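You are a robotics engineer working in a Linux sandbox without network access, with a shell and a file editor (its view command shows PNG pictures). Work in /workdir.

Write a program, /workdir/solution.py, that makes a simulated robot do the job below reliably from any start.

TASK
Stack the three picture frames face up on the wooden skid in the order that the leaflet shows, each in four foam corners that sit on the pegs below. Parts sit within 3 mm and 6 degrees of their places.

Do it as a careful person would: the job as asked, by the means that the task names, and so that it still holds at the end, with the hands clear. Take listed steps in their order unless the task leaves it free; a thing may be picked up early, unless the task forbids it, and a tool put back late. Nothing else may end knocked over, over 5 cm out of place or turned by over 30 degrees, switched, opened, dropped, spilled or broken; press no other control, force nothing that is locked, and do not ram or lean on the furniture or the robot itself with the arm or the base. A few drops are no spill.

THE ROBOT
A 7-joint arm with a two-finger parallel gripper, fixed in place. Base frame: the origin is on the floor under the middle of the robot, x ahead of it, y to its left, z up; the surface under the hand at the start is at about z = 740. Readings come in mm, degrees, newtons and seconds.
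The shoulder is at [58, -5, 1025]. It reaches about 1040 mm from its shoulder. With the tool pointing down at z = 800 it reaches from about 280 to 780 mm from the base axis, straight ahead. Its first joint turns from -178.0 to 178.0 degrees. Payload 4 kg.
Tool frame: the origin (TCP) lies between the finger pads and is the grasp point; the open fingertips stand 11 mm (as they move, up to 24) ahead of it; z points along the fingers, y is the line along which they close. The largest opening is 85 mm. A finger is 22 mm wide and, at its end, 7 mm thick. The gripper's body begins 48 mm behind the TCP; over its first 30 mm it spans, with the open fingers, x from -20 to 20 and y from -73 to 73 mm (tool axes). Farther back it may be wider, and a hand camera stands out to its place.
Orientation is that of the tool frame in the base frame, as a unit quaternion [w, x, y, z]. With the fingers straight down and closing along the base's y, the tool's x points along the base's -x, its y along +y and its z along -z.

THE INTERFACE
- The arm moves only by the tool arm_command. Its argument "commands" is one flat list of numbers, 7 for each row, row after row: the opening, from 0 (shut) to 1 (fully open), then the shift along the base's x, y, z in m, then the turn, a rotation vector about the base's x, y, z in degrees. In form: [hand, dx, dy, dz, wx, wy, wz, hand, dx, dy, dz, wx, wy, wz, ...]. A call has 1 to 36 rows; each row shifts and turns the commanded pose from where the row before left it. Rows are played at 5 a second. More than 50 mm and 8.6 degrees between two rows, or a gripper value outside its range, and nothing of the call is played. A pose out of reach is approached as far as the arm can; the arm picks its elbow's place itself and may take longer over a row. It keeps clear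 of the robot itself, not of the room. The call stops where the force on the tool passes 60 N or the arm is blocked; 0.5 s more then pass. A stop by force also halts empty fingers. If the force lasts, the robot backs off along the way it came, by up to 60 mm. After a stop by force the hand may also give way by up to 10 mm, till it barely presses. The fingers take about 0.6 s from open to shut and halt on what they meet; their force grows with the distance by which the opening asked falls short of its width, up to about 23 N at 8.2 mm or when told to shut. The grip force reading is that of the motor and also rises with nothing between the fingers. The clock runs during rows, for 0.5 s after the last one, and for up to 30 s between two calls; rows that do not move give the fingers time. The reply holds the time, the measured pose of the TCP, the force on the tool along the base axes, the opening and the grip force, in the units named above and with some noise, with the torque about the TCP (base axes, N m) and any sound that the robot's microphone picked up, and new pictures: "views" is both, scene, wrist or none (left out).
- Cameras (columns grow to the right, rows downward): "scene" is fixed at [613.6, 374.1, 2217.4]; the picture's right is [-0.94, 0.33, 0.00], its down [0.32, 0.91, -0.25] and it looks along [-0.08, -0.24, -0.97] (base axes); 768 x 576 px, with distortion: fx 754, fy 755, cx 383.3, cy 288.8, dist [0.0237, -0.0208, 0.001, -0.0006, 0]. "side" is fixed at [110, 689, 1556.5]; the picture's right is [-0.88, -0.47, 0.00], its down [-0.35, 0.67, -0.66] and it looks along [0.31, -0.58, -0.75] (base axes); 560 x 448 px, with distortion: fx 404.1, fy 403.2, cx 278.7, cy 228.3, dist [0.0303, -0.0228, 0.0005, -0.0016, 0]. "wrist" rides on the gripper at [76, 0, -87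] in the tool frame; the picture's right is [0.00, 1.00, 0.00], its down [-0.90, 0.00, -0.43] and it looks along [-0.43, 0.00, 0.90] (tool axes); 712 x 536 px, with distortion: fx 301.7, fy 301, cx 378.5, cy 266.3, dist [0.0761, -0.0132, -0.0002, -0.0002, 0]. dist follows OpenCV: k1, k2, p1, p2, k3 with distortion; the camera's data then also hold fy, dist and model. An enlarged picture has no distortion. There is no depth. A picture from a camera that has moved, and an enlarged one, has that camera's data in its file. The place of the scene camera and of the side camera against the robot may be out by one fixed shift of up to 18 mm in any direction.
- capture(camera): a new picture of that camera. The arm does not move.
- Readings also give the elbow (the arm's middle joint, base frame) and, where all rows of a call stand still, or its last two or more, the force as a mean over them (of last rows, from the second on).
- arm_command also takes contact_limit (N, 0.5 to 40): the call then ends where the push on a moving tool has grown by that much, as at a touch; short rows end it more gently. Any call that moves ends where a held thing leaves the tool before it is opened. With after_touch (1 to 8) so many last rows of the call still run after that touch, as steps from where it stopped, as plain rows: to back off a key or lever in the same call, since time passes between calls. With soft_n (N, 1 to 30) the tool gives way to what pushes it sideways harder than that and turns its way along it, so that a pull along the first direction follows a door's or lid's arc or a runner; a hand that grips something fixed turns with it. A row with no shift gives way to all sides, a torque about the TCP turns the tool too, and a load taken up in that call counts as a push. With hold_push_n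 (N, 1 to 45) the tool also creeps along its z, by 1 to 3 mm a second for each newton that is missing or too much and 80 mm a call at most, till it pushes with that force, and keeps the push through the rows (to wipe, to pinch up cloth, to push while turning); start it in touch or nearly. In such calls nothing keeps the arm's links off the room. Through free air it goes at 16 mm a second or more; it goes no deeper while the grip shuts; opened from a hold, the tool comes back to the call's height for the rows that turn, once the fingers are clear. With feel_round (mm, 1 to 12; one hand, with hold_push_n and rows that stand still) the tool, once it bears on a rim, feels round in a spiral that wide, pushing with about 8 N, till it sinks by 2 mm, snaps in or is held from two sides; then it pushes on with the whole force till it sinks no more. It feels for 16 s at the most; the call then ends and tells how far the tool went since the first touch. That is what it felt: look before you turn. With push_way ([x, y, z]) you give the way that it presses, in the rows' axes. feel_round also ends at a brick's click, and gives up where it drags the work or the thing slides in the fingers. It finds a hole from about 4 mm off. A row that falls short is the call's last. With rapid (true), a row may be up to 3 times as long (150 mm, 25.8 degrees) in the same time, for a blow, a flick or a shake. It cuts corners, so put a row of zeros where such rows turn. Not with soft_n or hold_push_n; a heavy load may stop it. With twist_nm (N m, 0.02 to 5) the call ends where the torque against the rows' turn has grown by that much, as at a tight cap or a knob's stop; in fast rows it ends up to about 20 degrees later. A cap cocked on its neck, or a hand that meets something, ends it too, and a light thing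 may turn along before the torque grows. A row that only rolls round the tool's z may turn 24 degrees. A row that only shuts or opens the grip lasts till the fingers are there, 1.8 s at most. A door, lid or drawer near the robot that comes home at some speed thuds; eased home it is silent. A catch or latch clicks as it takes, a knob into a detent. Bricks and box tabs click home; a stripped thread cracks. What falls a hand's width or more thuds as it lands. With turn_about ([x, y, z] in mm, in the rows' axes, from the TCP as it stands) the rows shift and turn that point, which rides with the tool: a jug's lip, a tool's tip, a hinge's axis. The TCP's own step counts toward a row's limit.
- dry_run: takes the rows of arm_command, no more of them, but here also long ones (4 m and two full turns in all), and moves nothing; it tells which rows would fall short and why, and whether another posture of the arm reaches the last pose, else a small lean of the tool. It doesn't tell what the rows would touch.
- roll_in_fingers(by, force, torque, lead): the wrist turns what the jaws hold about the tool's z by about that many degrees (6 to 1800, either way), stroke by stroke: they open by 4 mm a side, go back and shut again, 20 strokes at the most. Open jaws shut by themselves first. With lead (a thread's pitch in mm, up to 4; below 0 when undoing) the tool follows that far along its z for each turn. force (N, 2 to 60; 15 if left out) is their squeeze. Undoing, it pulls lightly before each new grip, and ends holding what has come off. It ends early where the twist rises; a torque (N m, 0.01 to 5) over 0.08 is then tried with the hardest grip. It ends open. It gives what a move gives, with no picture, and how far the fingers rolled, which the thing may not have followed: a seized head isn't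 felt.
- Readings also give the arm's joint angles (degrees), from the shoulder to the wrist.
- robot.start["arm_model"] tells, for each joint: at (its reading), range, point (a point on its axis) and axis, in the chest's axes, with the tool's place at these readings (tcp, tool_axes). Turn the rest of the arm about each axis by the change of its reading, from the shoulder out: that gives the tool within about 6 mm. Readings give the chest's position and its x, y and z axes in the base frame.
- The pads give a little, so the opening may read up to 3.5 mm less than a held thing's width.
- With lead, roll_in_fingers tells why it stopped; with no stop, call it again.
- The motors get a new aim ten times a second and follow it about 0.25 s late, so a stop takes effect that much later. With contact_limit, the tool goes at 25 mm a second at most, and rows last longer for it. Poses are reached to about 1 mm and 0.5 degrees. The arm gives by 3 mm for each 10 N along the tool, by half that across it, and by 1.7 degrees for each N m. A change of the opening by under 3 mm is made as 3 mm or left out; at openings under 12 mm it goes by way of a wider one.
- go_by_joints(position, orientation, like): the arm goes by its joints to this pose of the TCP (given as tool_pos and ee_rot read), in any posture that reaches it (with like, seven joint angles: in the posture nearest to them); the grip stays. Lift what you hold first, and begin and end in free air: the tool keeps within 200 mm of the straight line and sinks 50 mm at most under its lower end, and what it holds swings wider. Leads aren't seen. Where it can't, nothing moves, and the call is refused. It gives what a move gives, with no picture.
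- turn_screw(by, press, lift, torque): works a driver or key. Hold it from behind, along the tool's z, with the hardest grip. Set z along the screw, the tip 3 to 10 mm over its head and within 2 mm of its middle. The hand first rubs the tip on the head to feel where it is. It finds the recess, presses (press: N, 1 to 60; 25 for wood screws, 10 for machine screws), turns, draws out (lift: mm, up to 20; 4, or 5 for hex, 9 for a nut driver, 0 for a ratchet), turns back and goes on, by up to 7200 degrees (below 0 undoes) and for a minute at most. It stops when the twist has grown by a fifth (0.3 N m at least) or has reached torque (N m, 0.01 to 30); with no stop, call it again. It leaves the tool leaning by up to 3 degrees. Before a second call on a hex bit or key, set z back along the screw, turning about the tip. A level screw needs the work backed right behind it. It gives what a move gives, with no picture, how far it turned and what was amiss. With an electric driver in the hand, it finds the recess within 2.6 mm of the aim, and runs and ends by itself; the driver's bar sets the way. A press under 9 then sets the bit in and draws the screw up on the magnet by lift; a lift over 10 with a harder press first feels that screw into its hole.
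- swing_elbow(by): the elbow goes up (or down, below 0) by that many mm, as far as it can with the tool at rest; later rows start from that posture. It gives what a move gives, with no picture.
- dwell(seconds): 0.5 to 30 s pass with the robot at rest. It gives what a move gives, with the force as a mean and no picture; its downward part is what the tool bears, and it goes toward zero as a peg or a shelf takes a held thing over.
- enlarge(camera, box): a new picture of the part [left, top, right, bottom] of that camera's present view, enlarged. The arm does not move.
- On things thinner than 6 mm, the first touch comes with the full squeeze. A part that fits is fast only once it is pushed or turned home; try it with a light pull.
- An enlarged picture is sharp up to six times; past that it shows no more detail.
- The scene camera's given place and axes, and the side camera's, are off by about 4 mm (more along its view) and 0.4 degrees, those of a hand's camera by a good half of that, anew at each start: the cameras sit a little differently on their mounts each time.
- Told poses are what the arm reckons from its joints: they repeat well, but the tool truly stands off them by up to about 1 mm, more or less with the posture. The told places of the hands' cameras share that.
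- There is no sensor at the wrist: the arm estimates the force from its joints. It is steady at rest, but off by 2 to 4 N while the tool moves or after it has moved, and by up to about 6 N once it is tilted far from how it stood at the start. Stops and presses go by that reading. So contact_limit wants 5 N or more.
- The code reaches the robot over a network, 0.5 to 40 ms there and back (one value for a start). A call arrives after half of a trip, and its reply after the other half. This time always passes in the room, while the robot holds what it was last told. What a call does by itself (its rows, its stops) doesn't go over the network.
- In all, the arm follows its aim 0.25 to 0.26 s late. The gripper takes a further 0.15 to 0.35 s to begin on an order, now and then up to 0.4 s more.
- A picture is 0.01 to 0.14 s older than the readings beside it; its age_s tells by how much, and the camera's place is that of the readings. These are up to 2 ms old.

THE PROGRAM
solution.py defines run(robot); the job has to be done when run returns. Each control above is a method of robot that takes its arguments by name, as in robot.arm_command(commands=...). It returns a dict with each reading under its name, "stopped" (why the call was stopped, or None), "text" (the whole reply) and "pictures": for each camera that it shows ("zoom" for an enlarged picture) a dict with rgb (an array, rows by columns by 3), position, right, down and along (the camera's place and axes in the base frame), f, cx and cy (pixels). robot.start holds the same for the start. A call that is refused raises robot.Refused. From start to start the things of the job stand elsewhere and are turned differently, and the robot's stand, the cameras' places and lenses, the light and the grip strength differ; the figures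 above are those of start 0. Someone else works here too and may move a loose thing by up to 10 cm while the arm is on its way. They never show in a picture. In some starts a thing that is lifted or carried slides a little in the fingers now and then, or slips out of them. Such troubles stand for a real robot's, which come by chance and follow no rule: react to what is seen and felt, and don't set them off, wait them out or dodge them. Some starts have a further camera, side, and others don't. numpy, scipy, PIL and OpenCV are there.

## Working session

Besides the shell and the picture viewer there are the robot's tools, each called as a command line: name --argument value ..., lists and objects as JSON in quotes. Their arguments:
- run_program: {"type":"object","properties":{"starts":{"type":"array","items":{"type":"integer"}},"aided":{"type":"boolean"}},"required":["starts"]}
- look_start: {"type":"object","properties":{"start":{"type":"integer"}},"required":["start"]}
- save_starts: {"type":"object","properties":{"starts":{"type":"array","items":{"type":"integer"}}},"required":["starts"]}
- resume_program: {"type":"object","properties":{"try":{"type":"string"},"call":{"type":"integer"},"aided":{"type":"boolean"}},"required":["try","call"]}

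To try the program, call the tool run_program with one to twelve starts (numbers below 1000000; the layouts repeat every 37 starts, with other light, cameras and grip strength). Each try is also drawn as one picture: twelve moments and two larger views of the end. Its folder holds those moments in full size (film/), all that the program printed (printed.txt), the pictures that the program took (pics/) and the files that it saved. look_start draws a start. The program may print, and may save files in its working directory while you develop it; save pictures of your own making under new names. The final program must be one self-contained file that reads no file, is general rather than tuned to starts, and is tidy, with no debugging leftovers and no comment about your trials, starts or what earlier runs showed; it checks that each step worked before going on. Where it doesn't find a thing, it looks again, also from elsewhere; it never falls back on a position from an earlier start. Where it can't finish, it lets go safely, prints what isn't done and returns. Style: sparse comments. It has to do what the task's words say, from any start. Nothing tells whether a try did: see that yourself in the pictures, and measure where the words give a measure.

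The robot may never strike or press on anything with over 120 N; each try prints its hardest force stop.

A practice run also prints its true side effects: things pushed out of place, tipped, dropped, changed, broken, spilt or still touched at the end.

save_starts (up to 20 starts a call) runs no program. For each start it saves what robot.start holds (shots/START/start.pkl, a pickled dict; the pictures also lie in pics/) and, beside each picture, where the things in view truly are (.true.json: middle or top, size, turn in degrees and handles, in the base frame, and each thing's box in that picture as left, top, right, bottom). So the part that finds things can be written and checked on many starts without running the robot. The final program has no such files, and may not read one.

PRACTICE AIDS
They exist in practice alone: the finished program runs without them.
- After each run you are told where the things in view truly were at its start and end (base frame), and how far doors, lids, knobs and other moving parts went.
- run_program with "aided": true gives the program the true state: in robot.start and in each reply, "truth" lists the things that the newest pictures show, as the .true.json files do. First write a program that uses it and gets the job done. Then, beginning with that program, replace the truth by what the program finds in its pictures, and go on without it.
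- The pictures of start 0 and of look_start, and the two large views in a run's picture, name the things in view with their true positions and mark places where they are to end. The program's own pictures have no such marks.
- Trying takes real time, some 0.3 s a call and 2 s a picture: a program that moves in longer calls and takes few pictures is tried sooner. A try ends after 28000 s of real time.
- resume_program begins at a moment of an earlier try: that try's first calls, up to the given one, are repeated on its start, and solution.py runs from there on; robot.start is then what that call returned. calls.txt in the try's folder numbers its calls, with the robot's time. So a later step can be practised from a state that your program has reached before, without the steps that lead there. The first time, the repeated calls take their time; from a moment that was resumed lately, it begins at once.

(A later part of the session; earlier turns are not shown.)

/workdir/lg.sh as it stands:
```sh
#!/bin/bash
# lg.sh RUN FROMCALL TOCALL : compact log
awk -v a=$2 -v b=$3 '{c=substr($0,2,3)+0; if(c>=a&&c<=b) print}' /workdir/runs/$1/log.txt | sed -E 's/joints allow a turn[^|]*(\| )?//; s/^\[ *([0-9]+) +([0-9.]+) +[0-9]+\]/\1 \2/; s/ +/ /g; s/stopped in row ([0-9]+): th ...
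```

run_program --starts '[12,13,14,15,16,17,18,19]'

```text
start 12: the program ran to its end; ended at 708 s after 422 calls; force stops 0; side effects: none; picture: runs/011_start12/film.png
truly, at the start (base frame, mm): wooden skid middle [423.0, 303.0, 757.0], turned -45.0 degrees; foam stacking corner middle [378.0, 131.0, 759.0], turned -148.0 degrees; foam stacking corner middle [730.0, -40.0, 759.0], turned -120.0 degrees; foam stacking corner middle [878.0, 125.0, 759.0], turned 45.0 degrees; foam stacking corner middle [545.0, 155.0, 765.0], turned -57.0 degrees; black picture frame middle [205.0, 363.0, 754.0], turned -145.0 degrees; foam stacking corner middle [273.0, 237.0, 759.0], turned 93.0 degrees; foam stacking corner middle [578.0, 91.0, 765.0], turned -43.0 degrees; foam stacking corner middle [635.0, 147.0, 765.0], turned -46.0 degrees; foam stacking corner middle [554.0, 376.0, 759.0], turned 64.0 degrees; red picture frame middle [268.0, 666.0, 754.0], turned 41.0 degrees; foam stacking corner middle [632.0, -62.0, 762.0], turned -76.0 degrees; foam stacking corner middle [552.0, 17.0, 765.0], turned 17.0 degrees; foam stacking corner middle [863.0, 240.0, 759.0], turned -61.0 degrees; foam stacking corner middle [699.0, 209.0, 765.0], turned 180.0 degrees; gold picture frame middle [111.0, 537.0, 754.0], turned -74.0 degrees
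truly, at the end (base frame, mm): wooden skid middle [424.0, 303.0, 757.0], turned -45.0 degrees; foam stacking corner middle [336.0, 318.0, 786.0], turned -45.0 degrees; foam stacking corner middle [336.0, 318.0, 848.0], turned -45.0 degrees; foam stacking corner middle [439.0, 216.0, 848.0], turned 45.0 degrees; foam stacking corner middle [439.0, 216.0, 786.0], turned 45.0 degrees; black picture frame middle [424.0, 304.0, 789.0], turned -45.0 degrees; foam stacking corner middle [410.0, 391.0, 786.0], turned -135.0 degrees; foam stacking corner middle [410.0, 391.0, 817.0], turned -135.0 degrees; foam stacking corner middle [513.0, 290.0, 817.0], turned 135.0 degrees; foam stacking corner middle [512.0, 290.0, 786.0], turned 135.0 degrees; red picture frame middle [425.0, 305.0, 820.0], turned 135.0 degrees; foam stacking corner middle [513.0, 290.0, 848.0], turned 136.0 degrees; foam stacking corner middle [439.0, 217.0, 817.0], turned 45.0 degrees; foam stacking corner middle [410.0, 392.0, 848.0], turned -135.0 degrees; foam stacking corner middle [336.0, 319.0, 817.0], turned -45.0 degrees; gold picture frame middle [423.0, 304.0, 851.0], turned -45.0 degrees
Setback: the corner slipped out of the fingers.
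Setback: the corner slipped out of the fingers.
Done: the three frames are stacked.
calls 422 clock 705.7 cpu 130 real 951

start 13: the program ran to its end; ended at 667 s after 401 calls; force stops 0; side effects: none; picture: runs/011_start13/film.png
truly, at the start (base frame, mm): wooden skid middle [384.0, 417.0, 757.0], turned -46.0 degrees; foam stacking corner middle [665.0, 47.0, 759.0], turned -30.0 degrees; foam stacking corner middle [226.0, 376.0, 759.0], turned -65.0 degrees; foam stacking corner middle [324.0, 225.0, 759.0], turned 78.0 degrees; foam stacking corner middle [571.0, 383.0, 765.0], turned 64.0 degrees; black picture frame middle [164.0, 490.0, 754.0], turned 44.0 degrees; foam stacking corner middle [506.0, 272.0, 765.0], turned -24.0 degrees; foam stacking corner middle [543.0, 197.0, 765.0], turned -43.0 degrees; foam stacking corner middle [622.0, 219.0, 765.0], turned -26.0 degrees; foam stacking corner middle [832.0, 394.0, 759.0], turned -34.0 degrees; red picture frame middle [230.0, 761.0, 754.0], turned -51.0 degrees; foam stacking corner middle [292.0, 300.0, 759.0], turned 140.0 degrees; foam stacking corner middle [600.0, 140.0, 765.0], turned 45.0 degrees; foam stacking corner middle [777.0, 108.0, 759.0], turned -164.0 degrees; foam stacking corner middle [541.0, 35.0, 765.0], turned -24.0 degrees; gold picture frame middle [58.0, 601.0, 754.0], turned 44.0 degrees
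truly, at the end (base frame, mm): wooden skid middle [384.0, 417.0, 757.0], turned -46.0 degrees; foam stacking corner middle [298.0, 432.0, 848.0], turned -46.0 degrees; foam stacking corner middle [372.0, 504.0, 786.0], turned -136.0 degrees; foam stacking corner middle [472.0, 402.0, 817.0], turned 135.0 degrees; foam stacking corner middle [397.0, 329.0, 786.0], turned 44.0 degrees; black picture frame middle [385.0, 417.0, 789.0], turned 134.0 degrees; foam stacking corner middle [298.0, 432.0, 786.0], turned -46.0 degrees; foam stacking corner middle [373.0, 504.0, 817.0], turned -136.0 degrees; foam stacking corner middle [298.0, 432.0, 817.0], turned -46.0 degrees; foam stacking corner middle [373.0, 504.0, 848.0], turned -136.0 degrees; red picture frame middle [385.0, 417.0, 820.0], turned -46.0 degrees; foam stacking corner middle [472.0, 401.0, 786.0], turned 135.0 degrees; foam stacking corner middle [397.0, 329.0, 817.0], turned 44.0 degrees; foam stacking corner middle [398.0, 329.0, 848.0], turned 44.0 degrees; foam stacking corner middle [473.0, 402.0, 848.0], turned 135.0 degrees; gold picture frame middle [386.0, 417.0, 851.0], turned 134.0 degrees
Done: the three frames are stacked.
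calls 401 clock 664.5 cpu 107 real 893

start 14: the program ran to its end; ended at 603 s after 378 calls; force stops 0; side effects: none; picture: runs/011_start14/film.png
truly, at the start (base frame, mm): wooden skid middle [463.0, -85.0, 757.0], turned -90.0 degrees; foam stacking corner middle [382.0, -587.0, 759.0], turned 27.0 degrees; foam stacking corner middle [299.0, -168.0, 759.0], turned -118.0 degrees; foam stacking corner middle [476.0, -241.0, 765.0], turned -80.0 degrees; foam stacking corner middle [598.0, -88.0, 759.0], turned -19.0 degrees; black picture frame middle [375.0, 136.0, 754.0], turned 3.0 degrees; foam stacking corner middle [312.0, -379.0, 765.0], turned 152.0 degrees; foam stacking corner middle [426.0, -340.0, 765.0], turned -89.0 degrees; foam stacking corner middle [506.0, -341.0, 765.0], turned -92.0 degrees; foam stacking corner middle [584.0, -305.0, 765.0], turned 160.0 degrees; red picture frame middle [605.0, 286.0, 754.0], turned 40.0 degrees; foam stacking corner middle [322.0, -2.0, 759.0], turned 84.0 degrees; foam stacking corner middle [594.0, -582.0, 759.0], turned 128.0 degrees; foam stacking corner middle [298.0, -499.0, 759.0], turned 71.0 degrees; foam stacking corner middle [620.0, -457.0, 765.0], turned -73.0 degrees; gold picture frame middle [408.0, 317.0, 754.0], turned -89.0 degrees
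truly, at the end (base frame, mm): wooden skid middle [464.0, -85.0, 757.0], turned -90.0 degrees; foam stacking corner middle [414.0, -12.0, 848.0], turned -90.0 degrees; foam stacking corner middle [412.0, -156.0, 786.0], turned 0.0 degrees; foam stacking corner middle [516.0, -12.0, 786.0], turned -180.0 degrees; foam stacking corner middle [516.0, -156.0, 786.0], turned 90.0 degrees; black picture frame middle [465.0, -84.0, 789.0], turned 90.0 degrees; foam stacking corner middle [412.0, -156.0, 817.0], turned 0.0 degrees; foam stacking corner middle [517.0, -12.0, 817.0], turned -180.0 degrees; foam stacking corner middle [413.0, -12.0, 817.0], turned -90.0 degrees; foam stacking corner middle [517.0, -156.0, 817.0], turned 91.0 degrees; red picture frame middle [465.0, -84.0, 820.0], turned 90.0 degrees; foam stacking corner middle [413.0, -13.0, 786.0], turned -90.0 degrees; foam stacking corner middle [412.0, -156.0, 848.0], turned 0.0 degrees; foam stacking corner middle [517.0, -11.0, 848.0], turned -180.0 degrees; foam stacking corner middle [517.0, -156.0, 848.0], turned 91.0 degrees; gold picture frame middle [465.0, -84.0, 851.0], turned -90.0 degrees
Done: the three frames are stacked.
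calls 378 clock 600.9 cpu 62 real 819

start 15: the program ran to its end; ended at 583 s after 373 calls; force stops 0; side effects: none; picture: runs/011_start15/film.png
truly, at the start (base frame, mm): wooden skid middle [494.0, 303.0, 757.0], turned -45.0 degrees; foam stacking corner middle [389.0, 216.0, 759.0], turned 137.0 degrees; foam stacking corner middle [511.0, 34.0, 763.0], turned 102.0 degrees; foam stacking corner middle [576.0, 408.0, 759.0], turned -45.0 degrees; foam stacking corner middle [651.0, 342.0, 759.0], turned 30.0 degrees; black picture frame middle [282.0, 402.0, 754.0], turned 44.0 degrees; foam stacking corner middle [636.0, -9.0, 765.0], turned 59.0 degrees; foam stacking corner middle [649.0, 91.0, 765.0], turned -43.0 degrees; foam stacking corner middle [674.0, 173.0, 765.0], turned 47.0 degrees; foam stacking corner middle [709.0, 272.0, 765.0], turned 180.0 degrees; red picture frame middle [351.0, 577.0, 754.0], turned -46.0 degrees; foam stacking corner middle [962.0, 167.0, 759.0], turned 77.0 degrees; foam stacking corner middle [540.0, 119.0, 765.0], turned -56.0 degrees; foam stacking corner middle [760.0, 145.0, 765.0], turned -20.0 degrees; foam stacking corner middle [747.0, -93.0, 759.0], turned 40.0 degrees; gold picture frame middle [115.0, 531.0, 754.0], turned -171.0 degrees
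truly, at the end (base frame, mm): wooden skid middle [494.0, 303.0, 757.0], turned -45.0 degrees; foam stacking corner middle [582.0, 288.0, 786.0], turned 136.0 degrees; foam stacking corner middle [508.0, 215.0, 817.0], turned 46.0 degrees; foam stacking corner middle [480.0, 390.0, 786.0], turned -135.0 degrees; foam stacking corner middle [406.0, 317.0, 786.0], turned -45.0 degrees; black picture frame middle [494.0, 302.0, 789.0], turned 134.0 degrees; foam stacking corner middle [481.0, 391.0, 848.0], turned -135.0 degrees; foam stacking corner middle [406.0, 317.0, 817.0], turned -45.0 degrees; foam stacking corner middle [481.0, 390.0, 817.0], turned -135.0 degrees; foam stacking corner middle [582.0, 289.0, 817.0], turned 136.0 degrees; red picture frame middle [494.0, 303.0, 820.0], turned -45.0 degrees; foam stacking corner middle [508.0, 215.0, 848.0], turned 46.0 degrees; foam stacking corner middle [508.0, 215.0, 786.0], turned 45.0 degrees; foam stacking corner middle [582.0, 289.0, 848.0], turned 136.0 degrees; foam stacking corner middle [406.0, 318.0, 848.0], turned -45.0 degrees; gold picture frame middle [494.0, 303.0, 851.0], turned -45.0 degrees
Done: the three frames are stacked.
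calls 373 clock 581.0 cpu 55 real 795

start 16: the program ran to its end; ended at 622 s after 381 calls; force stops 0; side effects: none; picture: runs/011_start16/film.png
truly, at the start (base frame, mm): wooden skid middle [463.0, -41.0, 757.0], turned -90.0 degrees; foam stacking corner middle [350.0, -194.0, 765.0], turned -81.0 degrees; foam stacking corner middle [318.0, 0.0, 759.0], turned -91.0 degrees; foam stacking corner middle [605.0, -19.0, 759.0], turned -53.0 degrees; foam stacking corner middle [509.0, -215.0, 765.0], turned -74.0 degrees; black picture frame middle [355.0, 180.0, 754.0], turned 169.0 degrees; foam stacking corner middle [343.0, -295.0, 765.0], turned -178.0 degrees; foam stacking corner middle [423.0, -295.0, 765.0], turned -88.0 degrees; foam stacking corner middle [503.0, -295.0, 765.0], turned -91.0 degrees; foam stacking corner middle [607.0, -287.0, 765.0], turned -18.0 degrees; red picture frame middle [554.0, 255.0, 754.0], turned -92.0 degrees; foam stacking corner middle [561.0, -478.0, 759.0], turned -45.0 degrees; foam stacking corner middle [479.0, -380.0, 765.0], turned -94.0 degrees; foam stacking corner middle [353.0, -391.0, 765.0], turned 149.0 degrees; foam stacking corner middle [590.0, -205.0, 765.0], turned 19.0 degrees; gold picture frame middle [387.0, 370.0, 754.0], turned -7.0 degrees
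truly, at the end (base frame, mm): wooden skid middle [463.0, -41.0, 757.0], turned -90.0 degrees; foam stacking corner middle [412.0, -113.0, 786.0], turned 0.0 degrees; foam stacking corner middle [515.0, 31.0, 786.0], turned -180.0 degrees; foam stacking corner middle [515.0, -112.0, 786.0], turned 90.0 degrees; foam stacking corner middle [411.0, 31.0, 786.0], turned -89.0 degrees; black picture frame middle [464.0, -41.0, 789.0], turned 90.0 degrees; foam stacking corner middle [412.0, -112.0, 817.0], turned 0.0 degrees; foam stacking corner middle [515.0, 31.0, 817.0], turned -180.0 degrees; foam stacking corner middle [411.0, 31.0, 817.0], turned -89.0 degrees; foam stacking corner middle [516.0, -112.0, 848.0], turned 90.0 degrees; red picture frame middle [464.0, -41.0, 820.0], turned -90.0 degrees; foam stacking corner middle [413.0, -112.0, 848.0], turned 0.0 degrees; foam stacking corner middle [516.0, 30.0, 848.0], turned -180.0 degrees; foam stacking corner middle [412.0, 32.0, 848.0], turned -89.0 degrees; foam stacking corner middle [516.0, -112.0, 817.0], turned 90.0 degrees; gold picture frame middle [465.0, -41.0, 851.0], turned -90.0 degrees
Done: the three frames are stacked.
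calls 381 clock 620.3 cpu 102 real 889

start 17: the program ran to its end; ended at 627 s after 394 calls; force stops 0; side effects: none; picture: runs/011_start17/film.png
truly, at the start (base frame, mm): wooden skid middle [518.0, 6.0, 757.0], turned -91.0 degrees; foam stacking corner middle [380.0, 26.0, 759.0], turned 121.0 degrees; foam stacking corner middle [594.0, -356.0, 765.0], turned 161.0 degrees; foam stacking corner middle [552.0, -469.0, 759.0], turned -79.0 degrees; foam stacking corner middle [661.0, -60.0, 759.0], turned -101.0 degrees; black picture frame middle [426.0, 227.0, 754.0], turned -2.0 degrees; foam stacking corner middle [399.0, -408.0, 759.0], turned 22.0 degrees; foam stacking corner middle [473.0, -245.0, 765.0], turned -88.0 degrees; foam stacking corner middle [553.0, -245.0, 765.0], turned -91.0 degrees; foam stacking corner middle [669.0, -245.0, 765.0], turned -92.0 degrees; red picture frame middle [600.0, 299.0, 754.0], turned -92.0 degrees; foam stacking corner middle [507.0, -177.0, 765.0], turned -156.0 degrees; foam stacking corner middle [691.0, -329.0, 763.0], turned 14.0 degrees; foam stacking corner middle [357.0, -136.0, 765.0], turned 145.0 degrees; foam stacking corner middle [749.0, -421.0, 759.0], turned -23.0 degrees; gold picture frame middle [434.0, 439.0, 754.0], turned 120.0 degrees
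truly, at the end (base frame, mm): wooden skid middle [519.0, 5.0, 757.0], turned -91.0 degrees; foam stacking corner middle [570.0, -68.0, 786.0], turned 89.0 degrees; foam stacking corner middle [465.0, -66.0, 817.0], turned 0.0 degrees; foam stacking corner middle [468.0, 77.0, 848.0], turned -90.0 degrees; foam stacking corner middle [572.0, 76.0, 786.0], turned 179.0 degrees; black picture frame middle [519.0, 4.0, 789.0], turned -91.0 degrees; foam stacking corner middle [573.0, 76.0, 848.0], turned 179.0 degrees; foam stacking corner middle [572.0, 76.0, 817.0], turned 179.0 degrees; foam stacking corner middle [570.0, -67.0, 817.0], turned 89.0 degrees; foam stacking corner middle [468.0, 77.0, 817.0], turned -91.0 degrees; red picture frame middle [519.0, 5.0, 820.0], turned -91.0 degrees; foam stacking corner middle [468.0, 78.0, 786.0], turned -91.0 degrees; foam stacking corner middle [570.0, -68.0, 848.0], turned 89.0 degrees; foam stacking corner middle [465.0, -66.0, 786.0], turned -1.0 degrees; foam stacking corner middle [465.0, -66.0, 848.0], turned -1.0 degrees; gold picture frame middle [518.0, 4.0, 851.0], turned 89.0 degrees
Setback: the gold frame slipped out of the fingers.
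Done: the three frames are stacked.
calls 394 clock 624.9 cpu 70 real 850

start 18: the program ran to its end; ended at 661 s after 410 calls; force stops 0; side effects: none; picture: runs/011_start18/film.png
truly, at the start (base frame, mm): wooden skid middle [427.0, 428.0, 757.0], turned -43.0 degrees; foam stacking corner middle [544.0, 502.0, 759.0], turned -46.0 degrees; foam stacking corner middle [582.0, 80.0, 765.0], turned -3.0 degrees; foam stacking corner middle [256.0, 385.0, 759.0], turned 16.0 degrees; foam stacking corner middle [662.0, 392.0, 765.0], turned 151.0 degrees; black picture frame middle [221.0, 540.0, 754.0], turned 45.0 degrees; foam stacking corner middle [433.0, 224.0, 765.0], turned 14.0 degrees; foam stacking corner middle [578.0, 232.0, 765.0], turned -43.0 degrees; foam stacking corner middle [635.0, 288.0, 765.0], turned -46.0 degrees; foam stacking corner middle [734.0, 163.0, 759.0], turned -37.0 degrees; red picture frame middle [288.0, 716.0, 754.0], turned -45.0 degrees; foam stacking corner middle [374.0, 292.0, 759.0], turned 129.0 degrees; foam stacking corner middle [668.0, 128.0, 763.0], turned -143.0 degrees; foam stacking corner middle [816.0, 361.0, 759.0], turned 123.0 degrees; foam stacking corner middle [859.0, 255.0, 759.0], turned 43.0 degrees; gold picture frame middle [78.0, 655.0, 754.0], turned -136.0 degrees
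truly, at the end (base frame, mm): wooden skid middle [427.0, 428.0, 757.0], turned -43.0 degrees; foam stacking corner middle [515.0, 417.0, 786.0], turned 137.0 degrees; foam stacking corner middle [445.0, 341.0, 817.0], turned 47.0 degrees; foam stacking corner middle [339.0, 438.0, 786.0], turned -43.0 degrees; foam stacking corner middle [515.0, 418.0, 817.0], turned 137.0 degrees; black picture frame middle [427.0, 428.0, 789.0], turned 137.0 degrees; foam stacking corner middle [445.0, 341.0, 786.0], turned 47.0 degrees; foam stacking corner middle [410.0, 516.0, 817.0], turned -133.0 degrees; foam stacking corner middle [339.0, 439.0, 817.0], turned -42.0 degrees; foam stacking corner middle [338.0, 439.0, 848.0], turned -43.0 degrees; red picture frame middle [427.0, 429.0, 820.0], turned -43.0 degrees; foam stacking corner middle [410.0, 515.0, 786.0], turned -133.0 degrees; foam stacking corner middle [516.0, 418.0, 848.0], turned 138.0 degrees; foam stacking corner middle [410.0, 515.0, 848.0], turned -133.0 degrees; foam stacking corner middle [444.0, 341.0, 848.0], turned 47.0 degrees; gold picture frame middle [427.0, 429.0, 851.0], turned -43.0 degrees
Setback: the corner slipped out of the fingers.
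Done: the three frames are stacked.
calls 410 clock 659.0 cpu 111 real 864

start 19: the program ran to its end; ended at 545 s after 347 calls; force stops 0; side effects: none; picture: runs/011_start19/film.png
truly, at the start (base frame, mm): wooden skid middle [460.0, 82.0, 757.0], turned -94.0 degrees; foam stacking corner middle [320.0, -79.0, 765.0], turned 137.0 degrees; foam stacking corner middle [695.0, -372.0, 759.0], turned -138.0 degrees; foam stacking corner middle [298.0, 113.0, 759.0], turned -46.0 degrees; foam stacking corner middle [609.0, 74.0, 759.0], turned -101.0 degrees; black picture frame middle [379.0, 298.0, 754.0], turned -4.0 degrees; foam stacking corner middle [405.0, -388.0, 759.0], turned -12.0 degrees; foam stacking corner middle [423.0, -195.0, 765.0], turned -88.0 degrees; foam stacking corner middle [503.0, -195.0, 765.0], turned -91.0 degrees; foam stacking corner middle [562.0, -83.0, 765.0], turned -13.0 degrees; red picture frame middle [591.0, 438.0, 754.0], turned 2.0 degrees; foam stacking corner middle [320.0, -163.0, 765.0], turned 104.0 degrees; foam stacking corner middle [469.0, -97.0, 765.0], turned -159.0 degrees; foam stacking corner middle [588.0, -172.0, 765.0], turned 60.0 degrees; foam stacking corner middle [543.0, -371.0, 759.0], turned 113.0 degrees; gold picture frame middle [398.0, 511.0, 754.0], turned -20.0 degrees
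truly, at the end (base frame, mm): wooden skid middle [460.0, 82.0, 757.0], turned -94.0 degrees; foam stacking corner middle [508.0, 6.0, 817.0], turned 86.0 degrees; foam stacking corner middle [405.0, 12.0, 848.0], turned -4.0 degrees; foam stacking corner middle [516.0, 150.0, 786.0], turned 176.0 degrees; foam stacking corner middle [507.0, 6.0, 786.0], turned 87.0 degrees; black picture frame middle [460.0, 81.0, 789.0], turned 86.0 degrees; foam stacking corner middle [414.0, 158.0, 848.0], turned -93.0 degrees; foam stacking corner middle [517.0, 150.0, 817.0], turned 176.0 degrees; foam stacking corner middle [414.0, 158.0, 817.0], turned -93.0 degrees; foam stacking corner middle [404.0, 13.0, 786.0], turned -4.0 degrees; red picture frame middle [461.0, 82.0, 820.0], turned 86.0 degrees; foam stacking corner middle [404.0, 13.0, 817.0], turned -4.0 degrees; foam stacking corner middle [413.0, 157.0, 786.0], turned -94.0 degrees; foam stacking corner middle [507.0, 7.0, 848.0], turned 87.0 degrees; foam stacking corner middle [517.0, 150.0, 848.0], turned 176.0 degrees; gold picture frame middle [461.0, 81.0, 851.0], turned -94.0 degrees
Done: the three frames are stacked.
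calls 347 clock 542.5 cpu 56 real 775
```

```bash
cd /workdir; ls runs/011_start12 | grep -v '^v[0-9]' ; ls runs/011_start12/film runs/011_start12/pics | head -30; head -5 runs/011_start12/calls.txt; ls runs
```

```text
calls.txt
film
film.png
log.txt
pics
printed.txt
solution.py
runs/011_start12/film:
00_0s.png
01_28s.png
02_63s.png
03_91s.png
04_133s.png
05_177s.png
06_233s.png
07_289s.png
08_358s.png
09_443s.png
10_578s.png
11_708s.png

runs/011_start12/pics:
000_scene.json
000_scene.png
000_side.json
000_side.png
000_wrist.json
000_wrist.png
004_wrist.json
004_wrist.png
005_zoom.json
005_zoom.png
006_zoom.json
006_zoom.png
008_zoom.json
008_zoom.png
009_zoom.json
1 0.9 s arm_command
2 2.2 s go_by_joints
3 3.7 s arm_command
4 3.7 s capture
5 4.3 s enlarge
002_start0
003_start0
004_start0
004_start1
004_start10
004_start11
004_start2
004_start3
004_start4
004_start5
004_start6
004_start7
004_start8
004_start9
005_start0
006_start1
006_start2
006_start3
007_start0
008_start1
008_start2
008_start3
008_start4
008_start5
008_start6
009_start5
009_start6
010_start10
010_start11
010_start2
010_start3
010_start5
010_start7
010_start8
010_start9
011_start12
011_start13
011_start14
011_start15
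011_start16
011_start17
011_start18
011_start19
```

View /workdir/runs/011_start12/film.png

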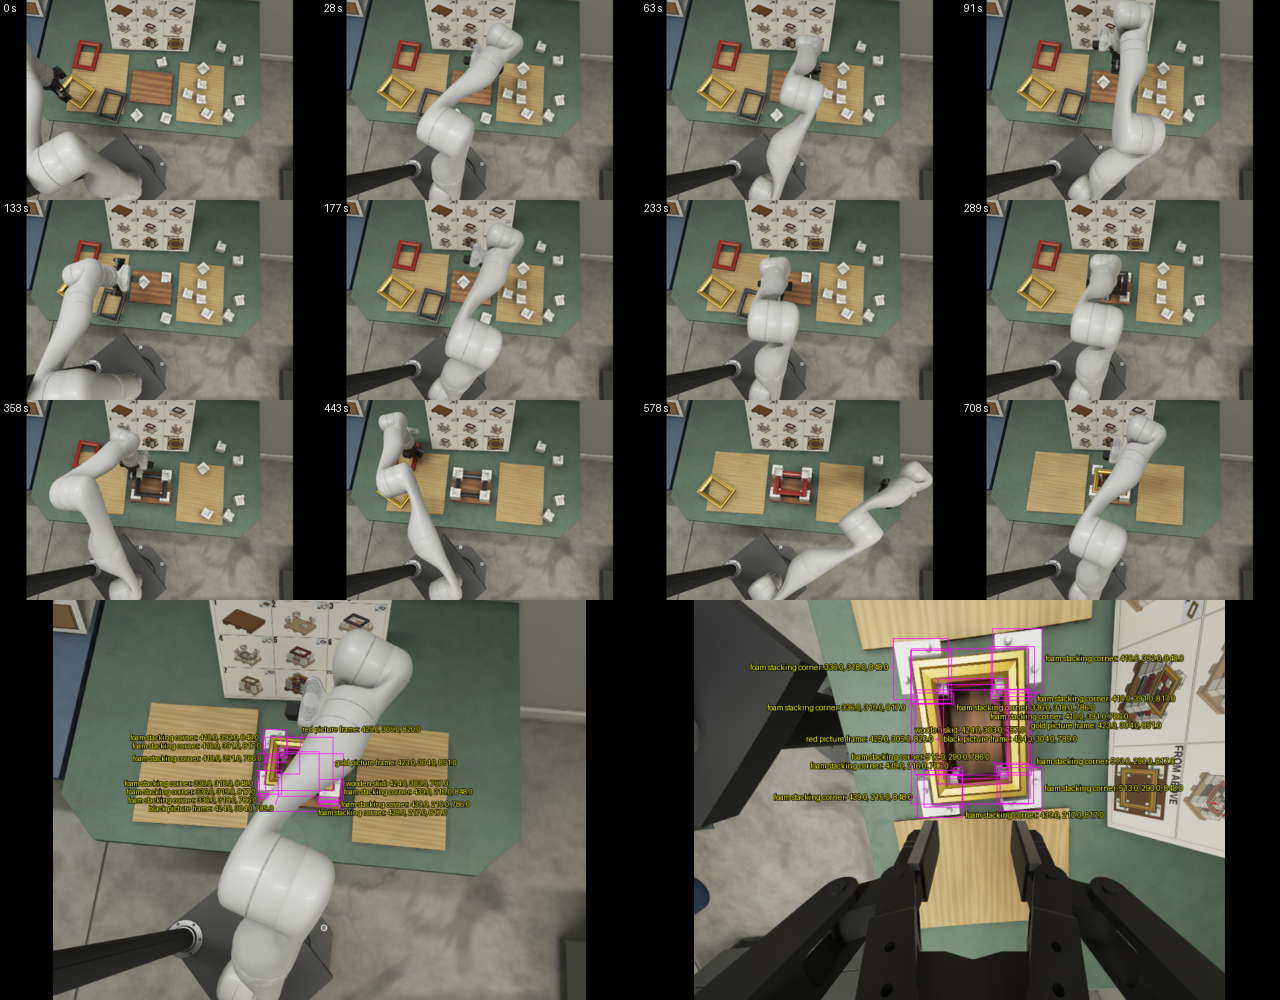

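```bash
cd /workdir; cat tab.py; n=$(grep -n "> put" runs/011_start12/log.txt | sed -n 10p | cut -d: -f2 | cut -c2-4); grep -E "> put" runs/011_start12/log.txt | cut -c1-80; head -c 600 shots/0/pics/000_scene.true.json
```

```text
import re,sys,numpy as np
for run in sys.argv[1:]:
    L=open(f'runs/{run}/log.txt').read().split('\n'); i=0; out=[]
    for i,l in enumerate(L):
        if '> press_home' in l:
            seat=np.array(re.search(r'\[([^\[\]]*)\] yaw',l).group(1).split(),float)
            j=i+1
            while j<len(L) and '< press_home' not in L[j] and 'TROUBLE' not in L[j]: j+=1
            moves=[x for x in L[i:j] if '. arm_c' in x]; fit=[x for x in L[i:j] if 'fit measure_held' in x]
            P=[np.array(re.search(r'arm_c \d+ \[([^\]]*)\]',m).group(1).split(),float) for m in moves]
            if not fit or len(P)<3: print(l[:20],'early',L[j][20:50]); continue
            h=np.array(re.search(r'share \S+ \[([^\]]*)\]',fit[-1]).group(1).split(),float)
            end=h+P[-1]-P[1]; m=moves[-1]
            print(l[:5],seat,'end-seat',np.round(end-seat,1),re.search(r'F (\[[^\]]*\]) op (\S+)',m).groups(),re.search(r'op (\S+)',moves[1]).group(1),'TOUCH' if 'stopped in' in m else '',L[j].split()[-1], len(moves))
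[ 46   53.4    18] > put [-71.8 -51.8   0. ] yaw 0.0 tilt 0.0
[ 67   81.1    20] > put [ 71.8 -51.8   0. ] yaw 90.0 tilt 0.0
[102  190.2    88] > put [ 71.8 -51.8   0. ] yaw 90.0 tilt 0.0
[122  217.6    89] > put [71.8 51.8  0. ] yaw 180.0 tilt 0.0
[143  251.1    91] > put [-71.8  51.8   0. ] yaw -90.0 tilt 0.0
[165  283.5    94] > put [ 0.  0. 14.] yaw 0.0 tilt 0.0
[186  315.3    96] > put [-71.8 -51.8  31. ] yaw 0.0 tilt 0.0
[205  347.1    98] > put [ 71.8 -51.8  31. ] yaw 90.0 tilt 0.0
[225  379.8    99] > put [71.8 51.8 31. ] yaw 180.0 tilt 0.0
[245  413.5   101] > put [-71.8  51.8  31. ] yaw -90.0 tilt 0.0
[267  446.0   104] > put [ 0.  0. 45.] yaw 0.0 tilt 0.0
[288  481.7   106] > put [-71.8 -51.8  62. ] yaw 0.0 tilt 0.0
[309  522.1   114] > put [-71.8 -51.8  62. ] yaw 0.0 tilt 0.0
[328  549.5   115] > put [ 71.8 -51.8  62. ] yaw 90.0 tilt 0.0
[350  588.6   117] > put [71.8 51.8 62. ] yaw 180.0 tilt 0.0
[385  648.6   122] > put [-71.8  51.8  62. ] yaw -90.0 tilt 0.0
[406  683.4   125] > put [ 0.  0. 76.] yaw 0.0 tilt 0.0
{"time_s": 0.0, "things": [{"name": "wooden skid", "centre": [469.0, 17.0, 757.0], "size": [210.0, 170.0, 34.0], "yaw": -92.0, "tilt": 0, "foot_top_z": [740.0, 774.0], "box": [340, 226, 452, 348]}, {"name": "foam stacking corner", "centre": [330.0, 92.0, 759.0], "size": [48.0, 48.0, 38.0], "yaw": 53.0, "tilt": 0, "foot_top_z": [740.0, 778.0], "box": [458, 282, 489, 315]}, {"name": "foam stacking corner", "centre": [492.0, -493.0, 759.0], "size": [48.0, 48.0, 38.0], "yaw": 101.0, "tilt": 0, "foot_top_z": [740.0, 778.0], "box": [291, 57, 322, 91]}, {"name": "foam stacking corner", "centre": [616
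```

```bash
cd /workdir; ./lg.sh 011_start12 267 279 | cut -c1-150; ./lg.sh 011_start16 300 400 | grep -A22 "> put \[ 0" | cut -c1-150; python3 tab.py 011_start12 011_start16 | cut -c1-120
```

```text
267 446.0 . a 5 [301.1 629.2 833.2] F [-0.5, 0.7, -0.4] op 22.0 22.4 [ 72 61 8 44 -8 74 -25] 
267 446.0 > put [ 0. 0. 45.] yaw 0.0 tilt 0.0
268 453.3 . a 33 [477.9 320.9 895.3] F [-3.0, 0.6, 0.7] op 22.0 22.3 [ 31 38 -10 82 6 61 92] 
269 453.3 fit measure_held v 103 sup 0.78 share 0.51 [443.9 285.2 867.8] yaw 134.7 tilt 0.6 d [ 1. -1.4 -0.4 -0.2 0.1 -0.2]
269 453.3 fit measure_stack v 103 sup 0.60 share 0.20 [424.9 303.7 766.5] yaw 135.2 tilt 0.4 d [-0.8 0.1 -0.5 -0.2 0.3 0.2]
269 453.3 > press_home [425.2 303.8 811.5] yaw 135.2 tilt 0.4
270 454.5 . a 3 [459.2 340.5 893. ] F [-1.4, -0.4, 0.1] op 22.0 22.2 [ 34 38 -10 82 7 61 89] 
271 456.4 . a 7 [458.1 339.5 866.7] F [-0.7, -0.1, 1.3] op 22.0 22.3 [ 34 39 -10 85 8 56 89] 
272 456.4 fit measure_held v 104 sup 0.80 share 0.51 [425. 302.8 839.9] yaw 135.4 tilt 0.2 d [ 0.2 -0.4 0.7 0.3 -0.2 0.1]
273 457.4 . a 2 [458.9 340.5 866.3] F [0.5, 0.7, 0.3] op 22.0 21.8 [ 34 40 -10 84 8 57 89] 
274 460.4 . a 12 [459.1 340.7 839.2] F [-1.5, 0.3, 1.5] op 22.0 21.6 [ 34 42 -10 86 8 53 88] TOUCH r12
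274 460.4 < press_home True
274 460.4 > let_go
275 462.1 . a 4 [459.1 340.7 839.2] F [-1.3, 0.3, 1.3] op 42.0 0.0 [ 34 42 -10 86 8 53 88] 
276 463.9 . a 6 [459.5 340.6 893.1] F [-1.7, 1.0, -1.0] op 42.0 0.2 [ 33 38 -11 83 8 60 89] 
276 463.9 < let_go <red [425.4 304.3 812.6] yaw 134.9 tilt 0.3>
277 464.8 . a 2 [478.6 320.8 894.3] F [-0.8, 0.0, 0.7] op 42.0 0.1 [ 30 38 -11 82 8 61 92] 
278 464.8 > add_to_stack <red [425.4 304.3 812.6] yaw 134.9 tilt 0.3> [ 0. 0. 45.] yaw 0.0 tilt 0.0
278 464.8 > choose corner [[-71.8 -51.8 62. ] yaw 0.0 tilt 0.0]
278 464.8 < choose [<corner [632.7 -61.9 741.1] yaw -75.9 tilt 6.0>, <plan w48.0 o64.0 c0.0 lean 3 roll 109 slot [-71.8 -51.8 62. ]>, [[-71.8 -51.8 62
279 467.1 . a 4 [479.1 320.4 894.2] F [-1.8, 0.5, 0.0] op 64.1 0.1 [ 30 38 -11 82 8 61 92] 
368 598.0 > put [ 0. 0. 76.] yaw 0.0 tilt 0.0
369 602.0 . a 17 [414.3 -17.6 923. ] F [1.1, 0.6, -1.1] op 22.0 27.0 [ 9 15 14 115 -4 50 -82] 
370 602.0 fit measure_held v 131 sup 0.79 share 0.53 [464. -18.8 896.3] yaw 90.1 tilt 0.8 d [ 0.4 -1.2 0.1 -0.3 0. -0. ]
370 602.0 fit measure_stack v 131 sup 0.55 share 0.20 [465.6 -41.8 767.5] yaw 90.0 tilt 0.2 d [ 1.1 -0.4 0.5 -0.2 -0.1 -0.6]
370 602.0 fit measure_stack v 131 sup 0.55 share 0.20 [465.6 -41.8 767.5] yaw 90.0 tilt 0.2 d [ 1.1 -0.4 0.5 -0.2 -0.1 -0.6]
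370 602.0 fit measure_stack v 131 sup 0.17 share 0.28 [443.5 -18.9 766.4] yaw 177.6 tilt 0.0 d [ 2.9 1.6 -0.6 0. -0. -0. ]
370 602.0 fit measure_stack v 131 sup 0.28 share 0.24 [445.7 -22.9 767.6] yaw 0.7 tilt 0.2 d [2.2 0.5 0.6 0.1 0.1 0.1]
370 602.0 fit measure_stack v 131 sup 0.28 share 0.13 [466.1 2. 766.1] yaw 91.2 tilt 0.1 d [ 1.6 4.4 -0.9 0.1 0. 0.6]
370 602.0 > press_home [465.5 -41.6 843.5] yaw 90.0 tilt 0.2
371 605.0 . a 3 [416.3 -39.8 925.2] F [1.6, 0.6, -2.0] op 22.0 27.6 [ 5 16 15 113 -6 52 -77] 
372 606.9 . a 7 [416.8 -40.6 897.9] F [1.6, -0.3, -0.4] op 22.0 27.1 [ 5 18 15 116 -6 47 -77] 
373 606.9 fit measure_held v 132 sup 0.79 share 0.54 [465.9 -42.1 871.2] yaw 89.7 tilt 0.5 d [-0.3 -0.1 0.5 -0. 0. -0.1]
374 609.8 . a 11 [415.8 -40.4 870.4] F [1.5, -0.7, 0.1] op 22.0 27.9 [ 5 21 14 118 -8 41 -76] TOUCH r11
374 609.8 < press_home True
374 609.8 > let_go
375 611.5 . a 4 [415.8 -40.4 870.4] F [2.0, -0.7, 0.2] op 41.9 0.0 [ 5 21 14 118 -8 41 -76] 
376 613.2 . a 6 [416.3 -40.3 924.7] F [1.6, 0.3, -1.0] op 41.9 0.0 [ 6 16 16 114 -5 52 -78] 
376 613.2 < let_go <gold [464.9 -42. 843.7] yaw 89.7 tilt 0.7>
377 614.1 . a 2 [414.6 -16.5 923.3] F [2.1, -1.5, -0.1] op 41.9 0.0 [ 9 15 15 114 -5 51 -81] 
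378 614.1 > add_to_stack <gold [464.9 -42. 843.7] yaw 89.7 tilt 0.7> [ 0. 0. 76.] yaw 0.0 tilt 0.0
378 614.1 > check_stack
379 620.3 . a 28 [ 459.4 -102.4 1034.1] F [1.1, 0.4, -0.2] op 41.9 0.0 [-31 17 -12 89 -6 76 105] 
380 620.3 fit measure_stack v 134 sup 0.52 share 0.46 [464.9 -41.7 766.1] yaw 89.9 tilt 0.2 d [-0.7 0.1 -0.9 -0.2 0. -0.1]
[ 49  [512.4 288.7 767.3] end-seat [ 0.8  0.5 -0.2] ('[0.4, 0.0, 2.6]', '47.6') 47.6 TOUCH True 4
[105  [410.2 390.1 767.3] end-seat [ 0.2 -1.1  0. ] ('[-0.2, 0.3, 4.0]', '47.6') 47.6  True 4
[125  [337.5 316.4 767.2] end-seat [ 0.3  0.4 -0.2] ('[-1.0, 1.6, 1.5]', '47.6') 47.6 TOUCH True 5
[146  [439.9 215.2 767.2] end-seat [ 0.4 -0.2 -0.1] ('[-2.2, -0.5, 4.7]', '47.6') 47.6  True 4
[167  [425.2 303.1 781.6] end-seat [ 0.3  0.1 -0.9] ('[-1.0, 0.5, 5.2]', '22.0') 22.0  True 5
[189  [513.  289.2 798.4] end-seat [-0.2  0.3 -1.4] ('[-0.7, 1.3, 3.7]', '47.6') 47.6  True 3
[208  [410.5 390.2 798.4] end-seat [ 0.4  0.5 -0.7] ('[-1.7, -0.8, 3.5]', '47.6') 47.6  True 4
[228  [337.4 317.2 799.2] end-seat [ 0.4  0.5 -1.7] ('[-1.6, 0.3, 3.1]', '47.6') 47.6  True 4
[248  [440.3 216.1 799. ] end-seat [ 0.2 -0.3 -1. ] ('[0.3, 0.2, 2.9]', '47.6') 47.6  True 5
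[269  [425.2 303.8 811.5] end-seat [0.8 0.2 0.9] ('[-1.5, 0.3, 1.5]', '22.0') 22.0 TOUCH True 4
[312  [513.9 289.3 829. ] end-seat [ 0.4  0.3 -0.1] ('[-0.9, 1.3, 4.0]', '47.6') 47.6  True 3
[334  [410.7 391.2 828.9] end-seat [ 0.5  0.5 -0.8] ('[-0.1, 0.4, 3.7]', '47.6') 47.6  True 3
[354  [337.4 318.5 829.6] end-seat [ 0.2 -0.1 -0.7] ('[-1.1, 1.7, 3.8]', '47.6') 47.6  True 3
[389  [440.2 216.4 829.7] end-seat [-0.  -0.4 -0.6] ('[-2.8, 2.0, 2.7]', '47.6') 47.6  True 3
[409  [425.2 304.1 844.8] end-seat [-0.  -0.7 -1.8] ('[-0.9, 0.0, 2.5]', '22.0') 22.0  True 5
[ 72  [ 515.2 -113.7  767.5] end-seat [-0.4  0.3 -0. ] ('[1.7, -0.5, 2.1]', '47.7') 47.7  True 5
[ 94  [514.5  29.7 767.6] end-seat [-0.   0.6 -0.3] ('[0.4, 0.4, 4.3]', '47.7') 47.7  True 5
[116  [410.5  30.  767.5] end-seat [ 0.  -0.1 -0.1] ('[0.7, -0.6, -0.7]', '47.7') 47.7 TOUCH True 5
[137  [ 411.5 -114.1  767.5] end-seat [ 0.3  0.  -0.4] ('[0.7, 0.3, 0.3]', '47.7') 47.7 TOUCH True 3
[157  [463.  -41.8 781.3] end-seat [ 0.6  0.1 -0.3] ('[1.4, 0.3, 2.7]', '22.0') 22.0  True 4
[178  [ 515.2 -113.   798.3] end-seat [ 0.3  0.3 -0.2] ('[1.3, 1.1, 3.9]', '47.7') 47.7  True 3
[197  [514.4  30.  798.9] end-seat [ 0.3  0.2 -0.6] ('[1.5, 0.6, 0.7]', '47.7') 47.7  True 3
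[216  [410.6  29.  799.5] end-seat [ 0.5  0.4 -1. ] ('[2.0, 0.1, 2.9]', '47.7') 47.7  True 5
[240  394.4    79] > early  press_home False
[247  [ 412.1 -114.3  799.1] end-seat [ 1.  -0.1 -0.9] ('[0.1, 0.5, 2.8]', '47.7') 47.7  True 3
[266  [463.9 -41.8 812.6] end-seat [ 0.6  0.  -0.6] ('[0.2, 0.2, 0.6]', '22.0') 22.0 TOUCH True 3
[288  [ 516.1 -112.7  829.2] end-seat [ 0.5 -0.3  0.1] ('[1.1, 0.0, -0.3]', '47.7') 47.7 TOUCH True 4
[308  [515.   29.9 828.5] end-seat [ 0.5 -0.6  0.1] ('[1.0, -0.4, 3.8]', '47.7') 47.7  True 5
[330  [411.7  29.4 829.7] end-seat [ 0.   0.4 -1.4] ('[1.2, -0.5, 1.5]', '47.7') 47.7  True 4
[350  [ 412.8 -113.7  829.2] end-seat [ 0.6  0.1 -0.2] ('[0.8, 0.5, 2.6]', '47.7') 47.7  True 3
[370  [465.5 -41.6 843.5] end-seat [-0.6 -0.3  0.2] ('[1.5, -0.7, 0.1]', '22.0') 22.0 TOUCH True 3
```

```bash
cd /workdir; for s in 12 17 18; do echo == $s; awk '/slipped/ && /PRINT/{f=1;print prev2; print prev} f&&/> choose/{f=0} f&&/PRINT|NEW|now|inspect|check_stack|look_around|survey|loosen/{print} /\. arm_c|go_by/{prev2=prev; prev=$0}' runs/011_start$s/log.txt | sed -E 's/joints allow a turn[^|]*(\| )?//; s/ +/ /g' | cut -c1-210 | head -44; done
```

```text
== 12
[ 67 81.1 20] . arm_c 5 [287.9 238.4 828. ] F [-0.6, 0.3, 0.1] op 47.6 5.6 [ 45 24 -1 126 1 30 -44] 
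[ 68 85.1 20] . arm_c 20 [420.1 357.2 846.2] F [-1.7, 1.9, 0.3] op 44.7 0.1 [ 25 44 -34 90 28 56 57] stopped in row 18: the held thing left the tool; the commanded pose is now the measured one
[ 68 85.1 20] PRINT Setback: the corner slipped out of the fingers.
[ 70 88.2 20] > look_around [420.1 357.2 846.2]
[ 75 94.5 21] > inspect C [[241.8 120.3 743. ]] 26
[ 76 94.5 25] < inspect False
[ 76 94.5 25] > inspect C [[153.8 264.3 743. ]] 26
[ 77 94.5 30] < inspect False
[ 77 94.5 30] > inspect C [[233.8 16.3 743. ]] 26
[ 78 94.5 34] < inspect False
[ 78 94.5 34] > inspect C [[525.8 516.3 743. ]] 26
[ 79 94.5 38] < inspect True
[ 79 94.5 38] > inspect C [[424.8 302.8 766.9]
[ 80 94.5 51] < inspect False
[ 80 94.5 51] missing {'corner': 1} NEW <corner? [526.8 492.8 760.1] yaw -25.9 tilt 63.9>
[ 82 132.6 52] > inspect C [[428.5 601.4 743. ]] 26
[ 83 132.6 56] < inspect True
[ 83 132.6 56] > inspect C [[532.5 501.4 743. ]] 26
[ 84 132.6 60] < inspect True
[ 84 132.6 60] > inspect C [[136.5 249.4 743. ]] 26
[ 85 132.6 64] < inspect False
[ 85 132.6 64] > inspect C [[292.5 117.4 743. ]] 26
[ 86 132.6 68] < inspect True
[ 86 132.6 68] > inspect C [[424.8 302.8 766.9]
[ 87 132.6 81] < inspect True
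[ 87 132.6 81] missing {'corner': 1} GONE <corner? [526.8 492.8 760.1] yaw -25.9 tilt 63.9> NEW <corner? [469.6 563.5 773.9] yaw 30.8 tilt 98.6> <corner? [518.5 482. 770.8] yaw 123.1 tilt 51.4> <corner? [315.9 
[ 90 167.6 85] now <corner [405.9 344. 765.7] yaw -175.9 tilt 0.1>
[ 90 167.6 86] > check_stack
[ 93 175.1 86] fit check_stack v 52 sup 0.73 share 0.59 [513. 289.5 768.1] yaw 135.2 tilt 0.5 d [ 0.7 0.1 0.8 0.3 -0.4 -0. ]
[ 93 175.1 86] < check_stack True
[288 481.7 106] . arm_c 5 [630.4 -49. 833. ] F [-1.2, 0.1, -0.7] op 47.6 7.0 [ -6 49 -3 72 3 62 107] 
[289 484.9 106] . arm_c 25 [595.6 138.4 868.8] F [-1.2, -0.2, 0.4] op 45.2 0.1 [ 21 44 14 76 -13 64 29] stopped in row 12: the held thing left the tool; the commanded pose is now the measured one
[289 484.9 106] PRINT Setback: the corner slipped out of the fingers.
[291 487.9 106] > look_around [595.6 138.4 868.8]
[297 499.0 109] missing {} NEW <corner [613. 114.2 745.5] yaw 141.1 tilt 0.2>
[297 499.0 109] > check_stack
[300 504.0 111] fit check_stack v 114 sup 0.55 share 0.08 [513.5 289.5 767.3] yaw 134.6 tilt 0.2 d [ 0.9 -0.6 0. 0.4 -0.5 -0.4]
[300 504.0 111] fit check_stack v 114 sup 0.53 share 0.09 [411.2 391.3 767.2] yaw -134.9 tilt 0.6 d [ 0. -0.3 -0. 1. -0.3 0. ]
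[300 504.0 111] fit check_stack v 114 sup 0.55 share 0.10 [337.9 318.2 768. ] yaw -43.8 tilt 1.8 d [ 0.1 -0.1 0. -1. 0.9 1.2]
[300 504.0 111] fit check_stack v 114 sup 0.49 share 0.08 [439.8 216. 768.1] yaw 45.3 tilt 1.7 d [ 0.3 -0.8 0. -0.9 0.9 0.3]
[300 504.0 111] fit check_stack v 114 sup 0.60 share 0.17 [425.1 304.2 781.9] yaw 134.9 tilt 0.5 d [-0.3 -0. 0.2 0.6 0.2 -0.1]
[300 504.0 111] fit check_stack v 114 sup 0.74 share 0.45 [514.3 289.5 798.6] yaw 135.5 tilt 0.5 d [ 1.5 -0.7 0.3 0.5 -0.8 0.5]
[300 504.0 111] fit check_stack v 114 sup 0.75 share 0.45 [411.8 391.4 798.6] yaw -135.1 tilt 0.4 d [ 0.5 -0.3 0.4 0.5 -0.6 -0.1]
[300 504.0 111] fit check_stack v 114 sup 0.77 share 0.45 [338. 318.4 798.8] yaw -44.8 tilt 0.4 d [-0. -0. -0.2 -0. -0.4 0.2]
== 17
[357 562.6 59] . arm_c 4 [473.8 464.6 774.4] F [0.5, 2.0, -1.2] op 22.1 37.6 [ 54 57 11 65 -11 58 -101] 
[358 564.0 59] . arm_c 5 [473.8 464.3 834.2] F [0.3, -0.7, -2.7] op 14.4 0.1 [ 54 53 12 63 -10 65 -101] stopped in row 5: the held thing left the tool; the commanded pose is now the measured one
[358 564.0 59] PRINT Setback: the gold frame slipped out of the fingers.
[360 567.5 59] > look_around [473.8 464.3 834.2]
[363 574.3 60] missing {} NEW <gold [445.2 450.7 745.1] yaw 122.1 tilt 1.7>
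[363 574.3 60] > check_stack
[367 582.2 63] fit check_stack v 129 sup 0.57 share 0.08 [568.2 -66.6 767.3] yaw 89.8 tilt 0.6 d [ 0.6 -0. 0. -0.6 0.2 0.4]
[367 582.2 63] fit check_stack v 129 sup 0.45 share 0.08 [569.9 76.6 767.3] yaw 178.6 tilt 0.8 d [ 0.6 -0.5 -0. 0.7 -0.4 -0.8]
[367 582.2 63] fit check_stack v 129 sup 0.48 share 0.10 [465.6 78.2 767.4] yaw -90.2 tilt 1.5 d [-0. -0. 0. -0.1 1.4 0.5]
[367 582.2 63] fit check_stack v 129 sup 0.55 share 0.09 [462.7 -65.6 767.4] yaw -0.8 tilt 1.0 d [-1.3 -0.3 0. -0.6 0.7 -0.2]
[367 582.2 63] fit check_stack v 129 sup 0.61 share 0.17 [517. 5.4 781.7] yaw 89.2 tilt 0.2 d [ 0.3 -0.5 0.4 0.2 0. -0.1]
[367 582.2 63] fit check_stack v 129 sup 0.64 share 0.13 [568.2 -66.4 798.3] yaw 89.9 tilt 0.1 d [ 0.5 0.2 0. -0.1 -0.1 0.5]
[367 582.2 63] fit check_stack v 129 sup 0.44 share 0.12 [570.3 76.4 798.3] yaw 178.4 tilt 0.2 d [ 1. -0.6 0. -0.1 0.1 -0.9]
[367 582.2 63] fit check_stack v 129 sup 0.57 share 0.13 [465.5 77.6 798.3] yaw -89.9 tilt 0.7 d [-0.2 -0.7 -0.1 0. 0.6 0.7]
[367 582.2 63] fit check_stack v 129 sup 0.48 share 0.13 [463.9 -65.2 798.3] yaw -1.0 tilt 0.1 d [-0.2 0.2 -0.1 0.1 -0. -0.4]
[367 582.2 63] fit check_stack v 129 sup 0.71 share 0.56 [516.9 5.7 812.9] yaw 89.4 tilt 0.7 d [ 0.2 -0.1 0.5 -0.7 0.3 0.1]
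[367 582.2 63] fit check_stack v 129 sup 0.75 share 0.63 [568.2 -66.8 829. ] yaw 89.7 tilt 0.2 d [ 0.5 -0.3 -0.3 -0.1 0.2 0.4]
[367 582.2 63] fit check_stack v 129 sup 0.74 share 0.65 [571. 76.9 828.6] yaw 178.8 tilt 0.2 d [ 1.7 -0.2 -0.7 -0.2 0.1 -0.5]
[367 582.2 63] fit check_stack v 129 sup 0.75 share 0.62 [465.4 77.9 829.1] yaw -89.9 tilt 0.4 d [-0.3 -0.3 -0.3 -0.3 0.2 0.7]
[367 582.2 63] fit check_stack v 129 sup 0.73 share 0.63 [463.4 -65.2 829.3] yaw 0.5 tilt 0.2 d [-0.7 0.2 -0. 0.2 0. 1.1]
[367 582.2 63] < check_stack True
== 18
[ 72 100.8 20] . arm_c 5 [384.7 301.8 828.8] F [0.0, 0.1, -0.3] op 47.6 7.1 [ 32 35 -15 104 12 42 -14] 
[ 73 104.3 20] . arm_c 16 [430.7 493.4 849. ] F [1.2, -1.2, -1.7] op 44.8 0.1 [ 38 57 -37 62 32 71 66] stopped in row 16: the held thing left the tool; the commanded pose is now the measured one
[ 73 104.3 20] PRINT Setback: the corner slipped out of the fingers.
[ 75 107.3 20] > look_around [430.7 493.4 849. ]
[ 80 116.2 22] > inspect C [[ 400.9 -112.7 743. ]] 26
[ 81 116.2 26] < inspect False
[ 81 116.2 26] > inspect C [[824.9 247.3 743. ]] 26
[ 82 116.2 30] < inspect False
[ 82 116.2 30] > inspect C [[288.9 -20.7 743. ]] 26
[ 83 116.2 34] < inspect False
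[ 83 116.2 34] > inspect C [[208.9 -88.7 743. ]] 26
[ 84 116.2 38] < inspect False
[ 86 140.4 39] > inspect C [[399.7 734.8 743. ]] 26
[ 87 140.4 43] < inspect True
[ 87 140.4 43] > inspect C [[491.7 658.8 743. ]] 26
[ 88 140.4 47] < inspect False
[ 88 140.4 47] > inspect C [[427.7 294.8 743. ]] 26
[ 89 140.4 51] < inspect False
[ 89 140.4 51] > inspect C [[287.7 314.8 743. ]] 26
[ 90 140.4 55] < inspect False
[ 90 140.4 55] > inspect C [[426.5 428.2 767.4]
[ 91 140.4 68] < inspect True
[ 91 140.4 68] missing {'corner': 1} NEW <corner? [392.7 711. 774.9] yaw -70.9 tilt 53.6> <corner? [433.1 475.7 769.5] yaw -158.7 tilt 1.2>
[ 94 177.1 72] now <corner?? [404.3 705.5 785.1] yaw 131.0 tilt 65.0>
[ 95 177.1 76] now <corner [433.7 476.4 766.4] yaw -158.8 tilt 0.3>
[ 95 177.1 77] > check_stack
[ 99 189.7 77] fit check_stack v 53 sup 0.77 share 0.59 [514.5 418.1 767.8] yaw 137.2 tilt 0.3 d [-0. 0.3 0.8 0. -0.3 -0.2]
[ 99 189.7 77] < check_stack True
```

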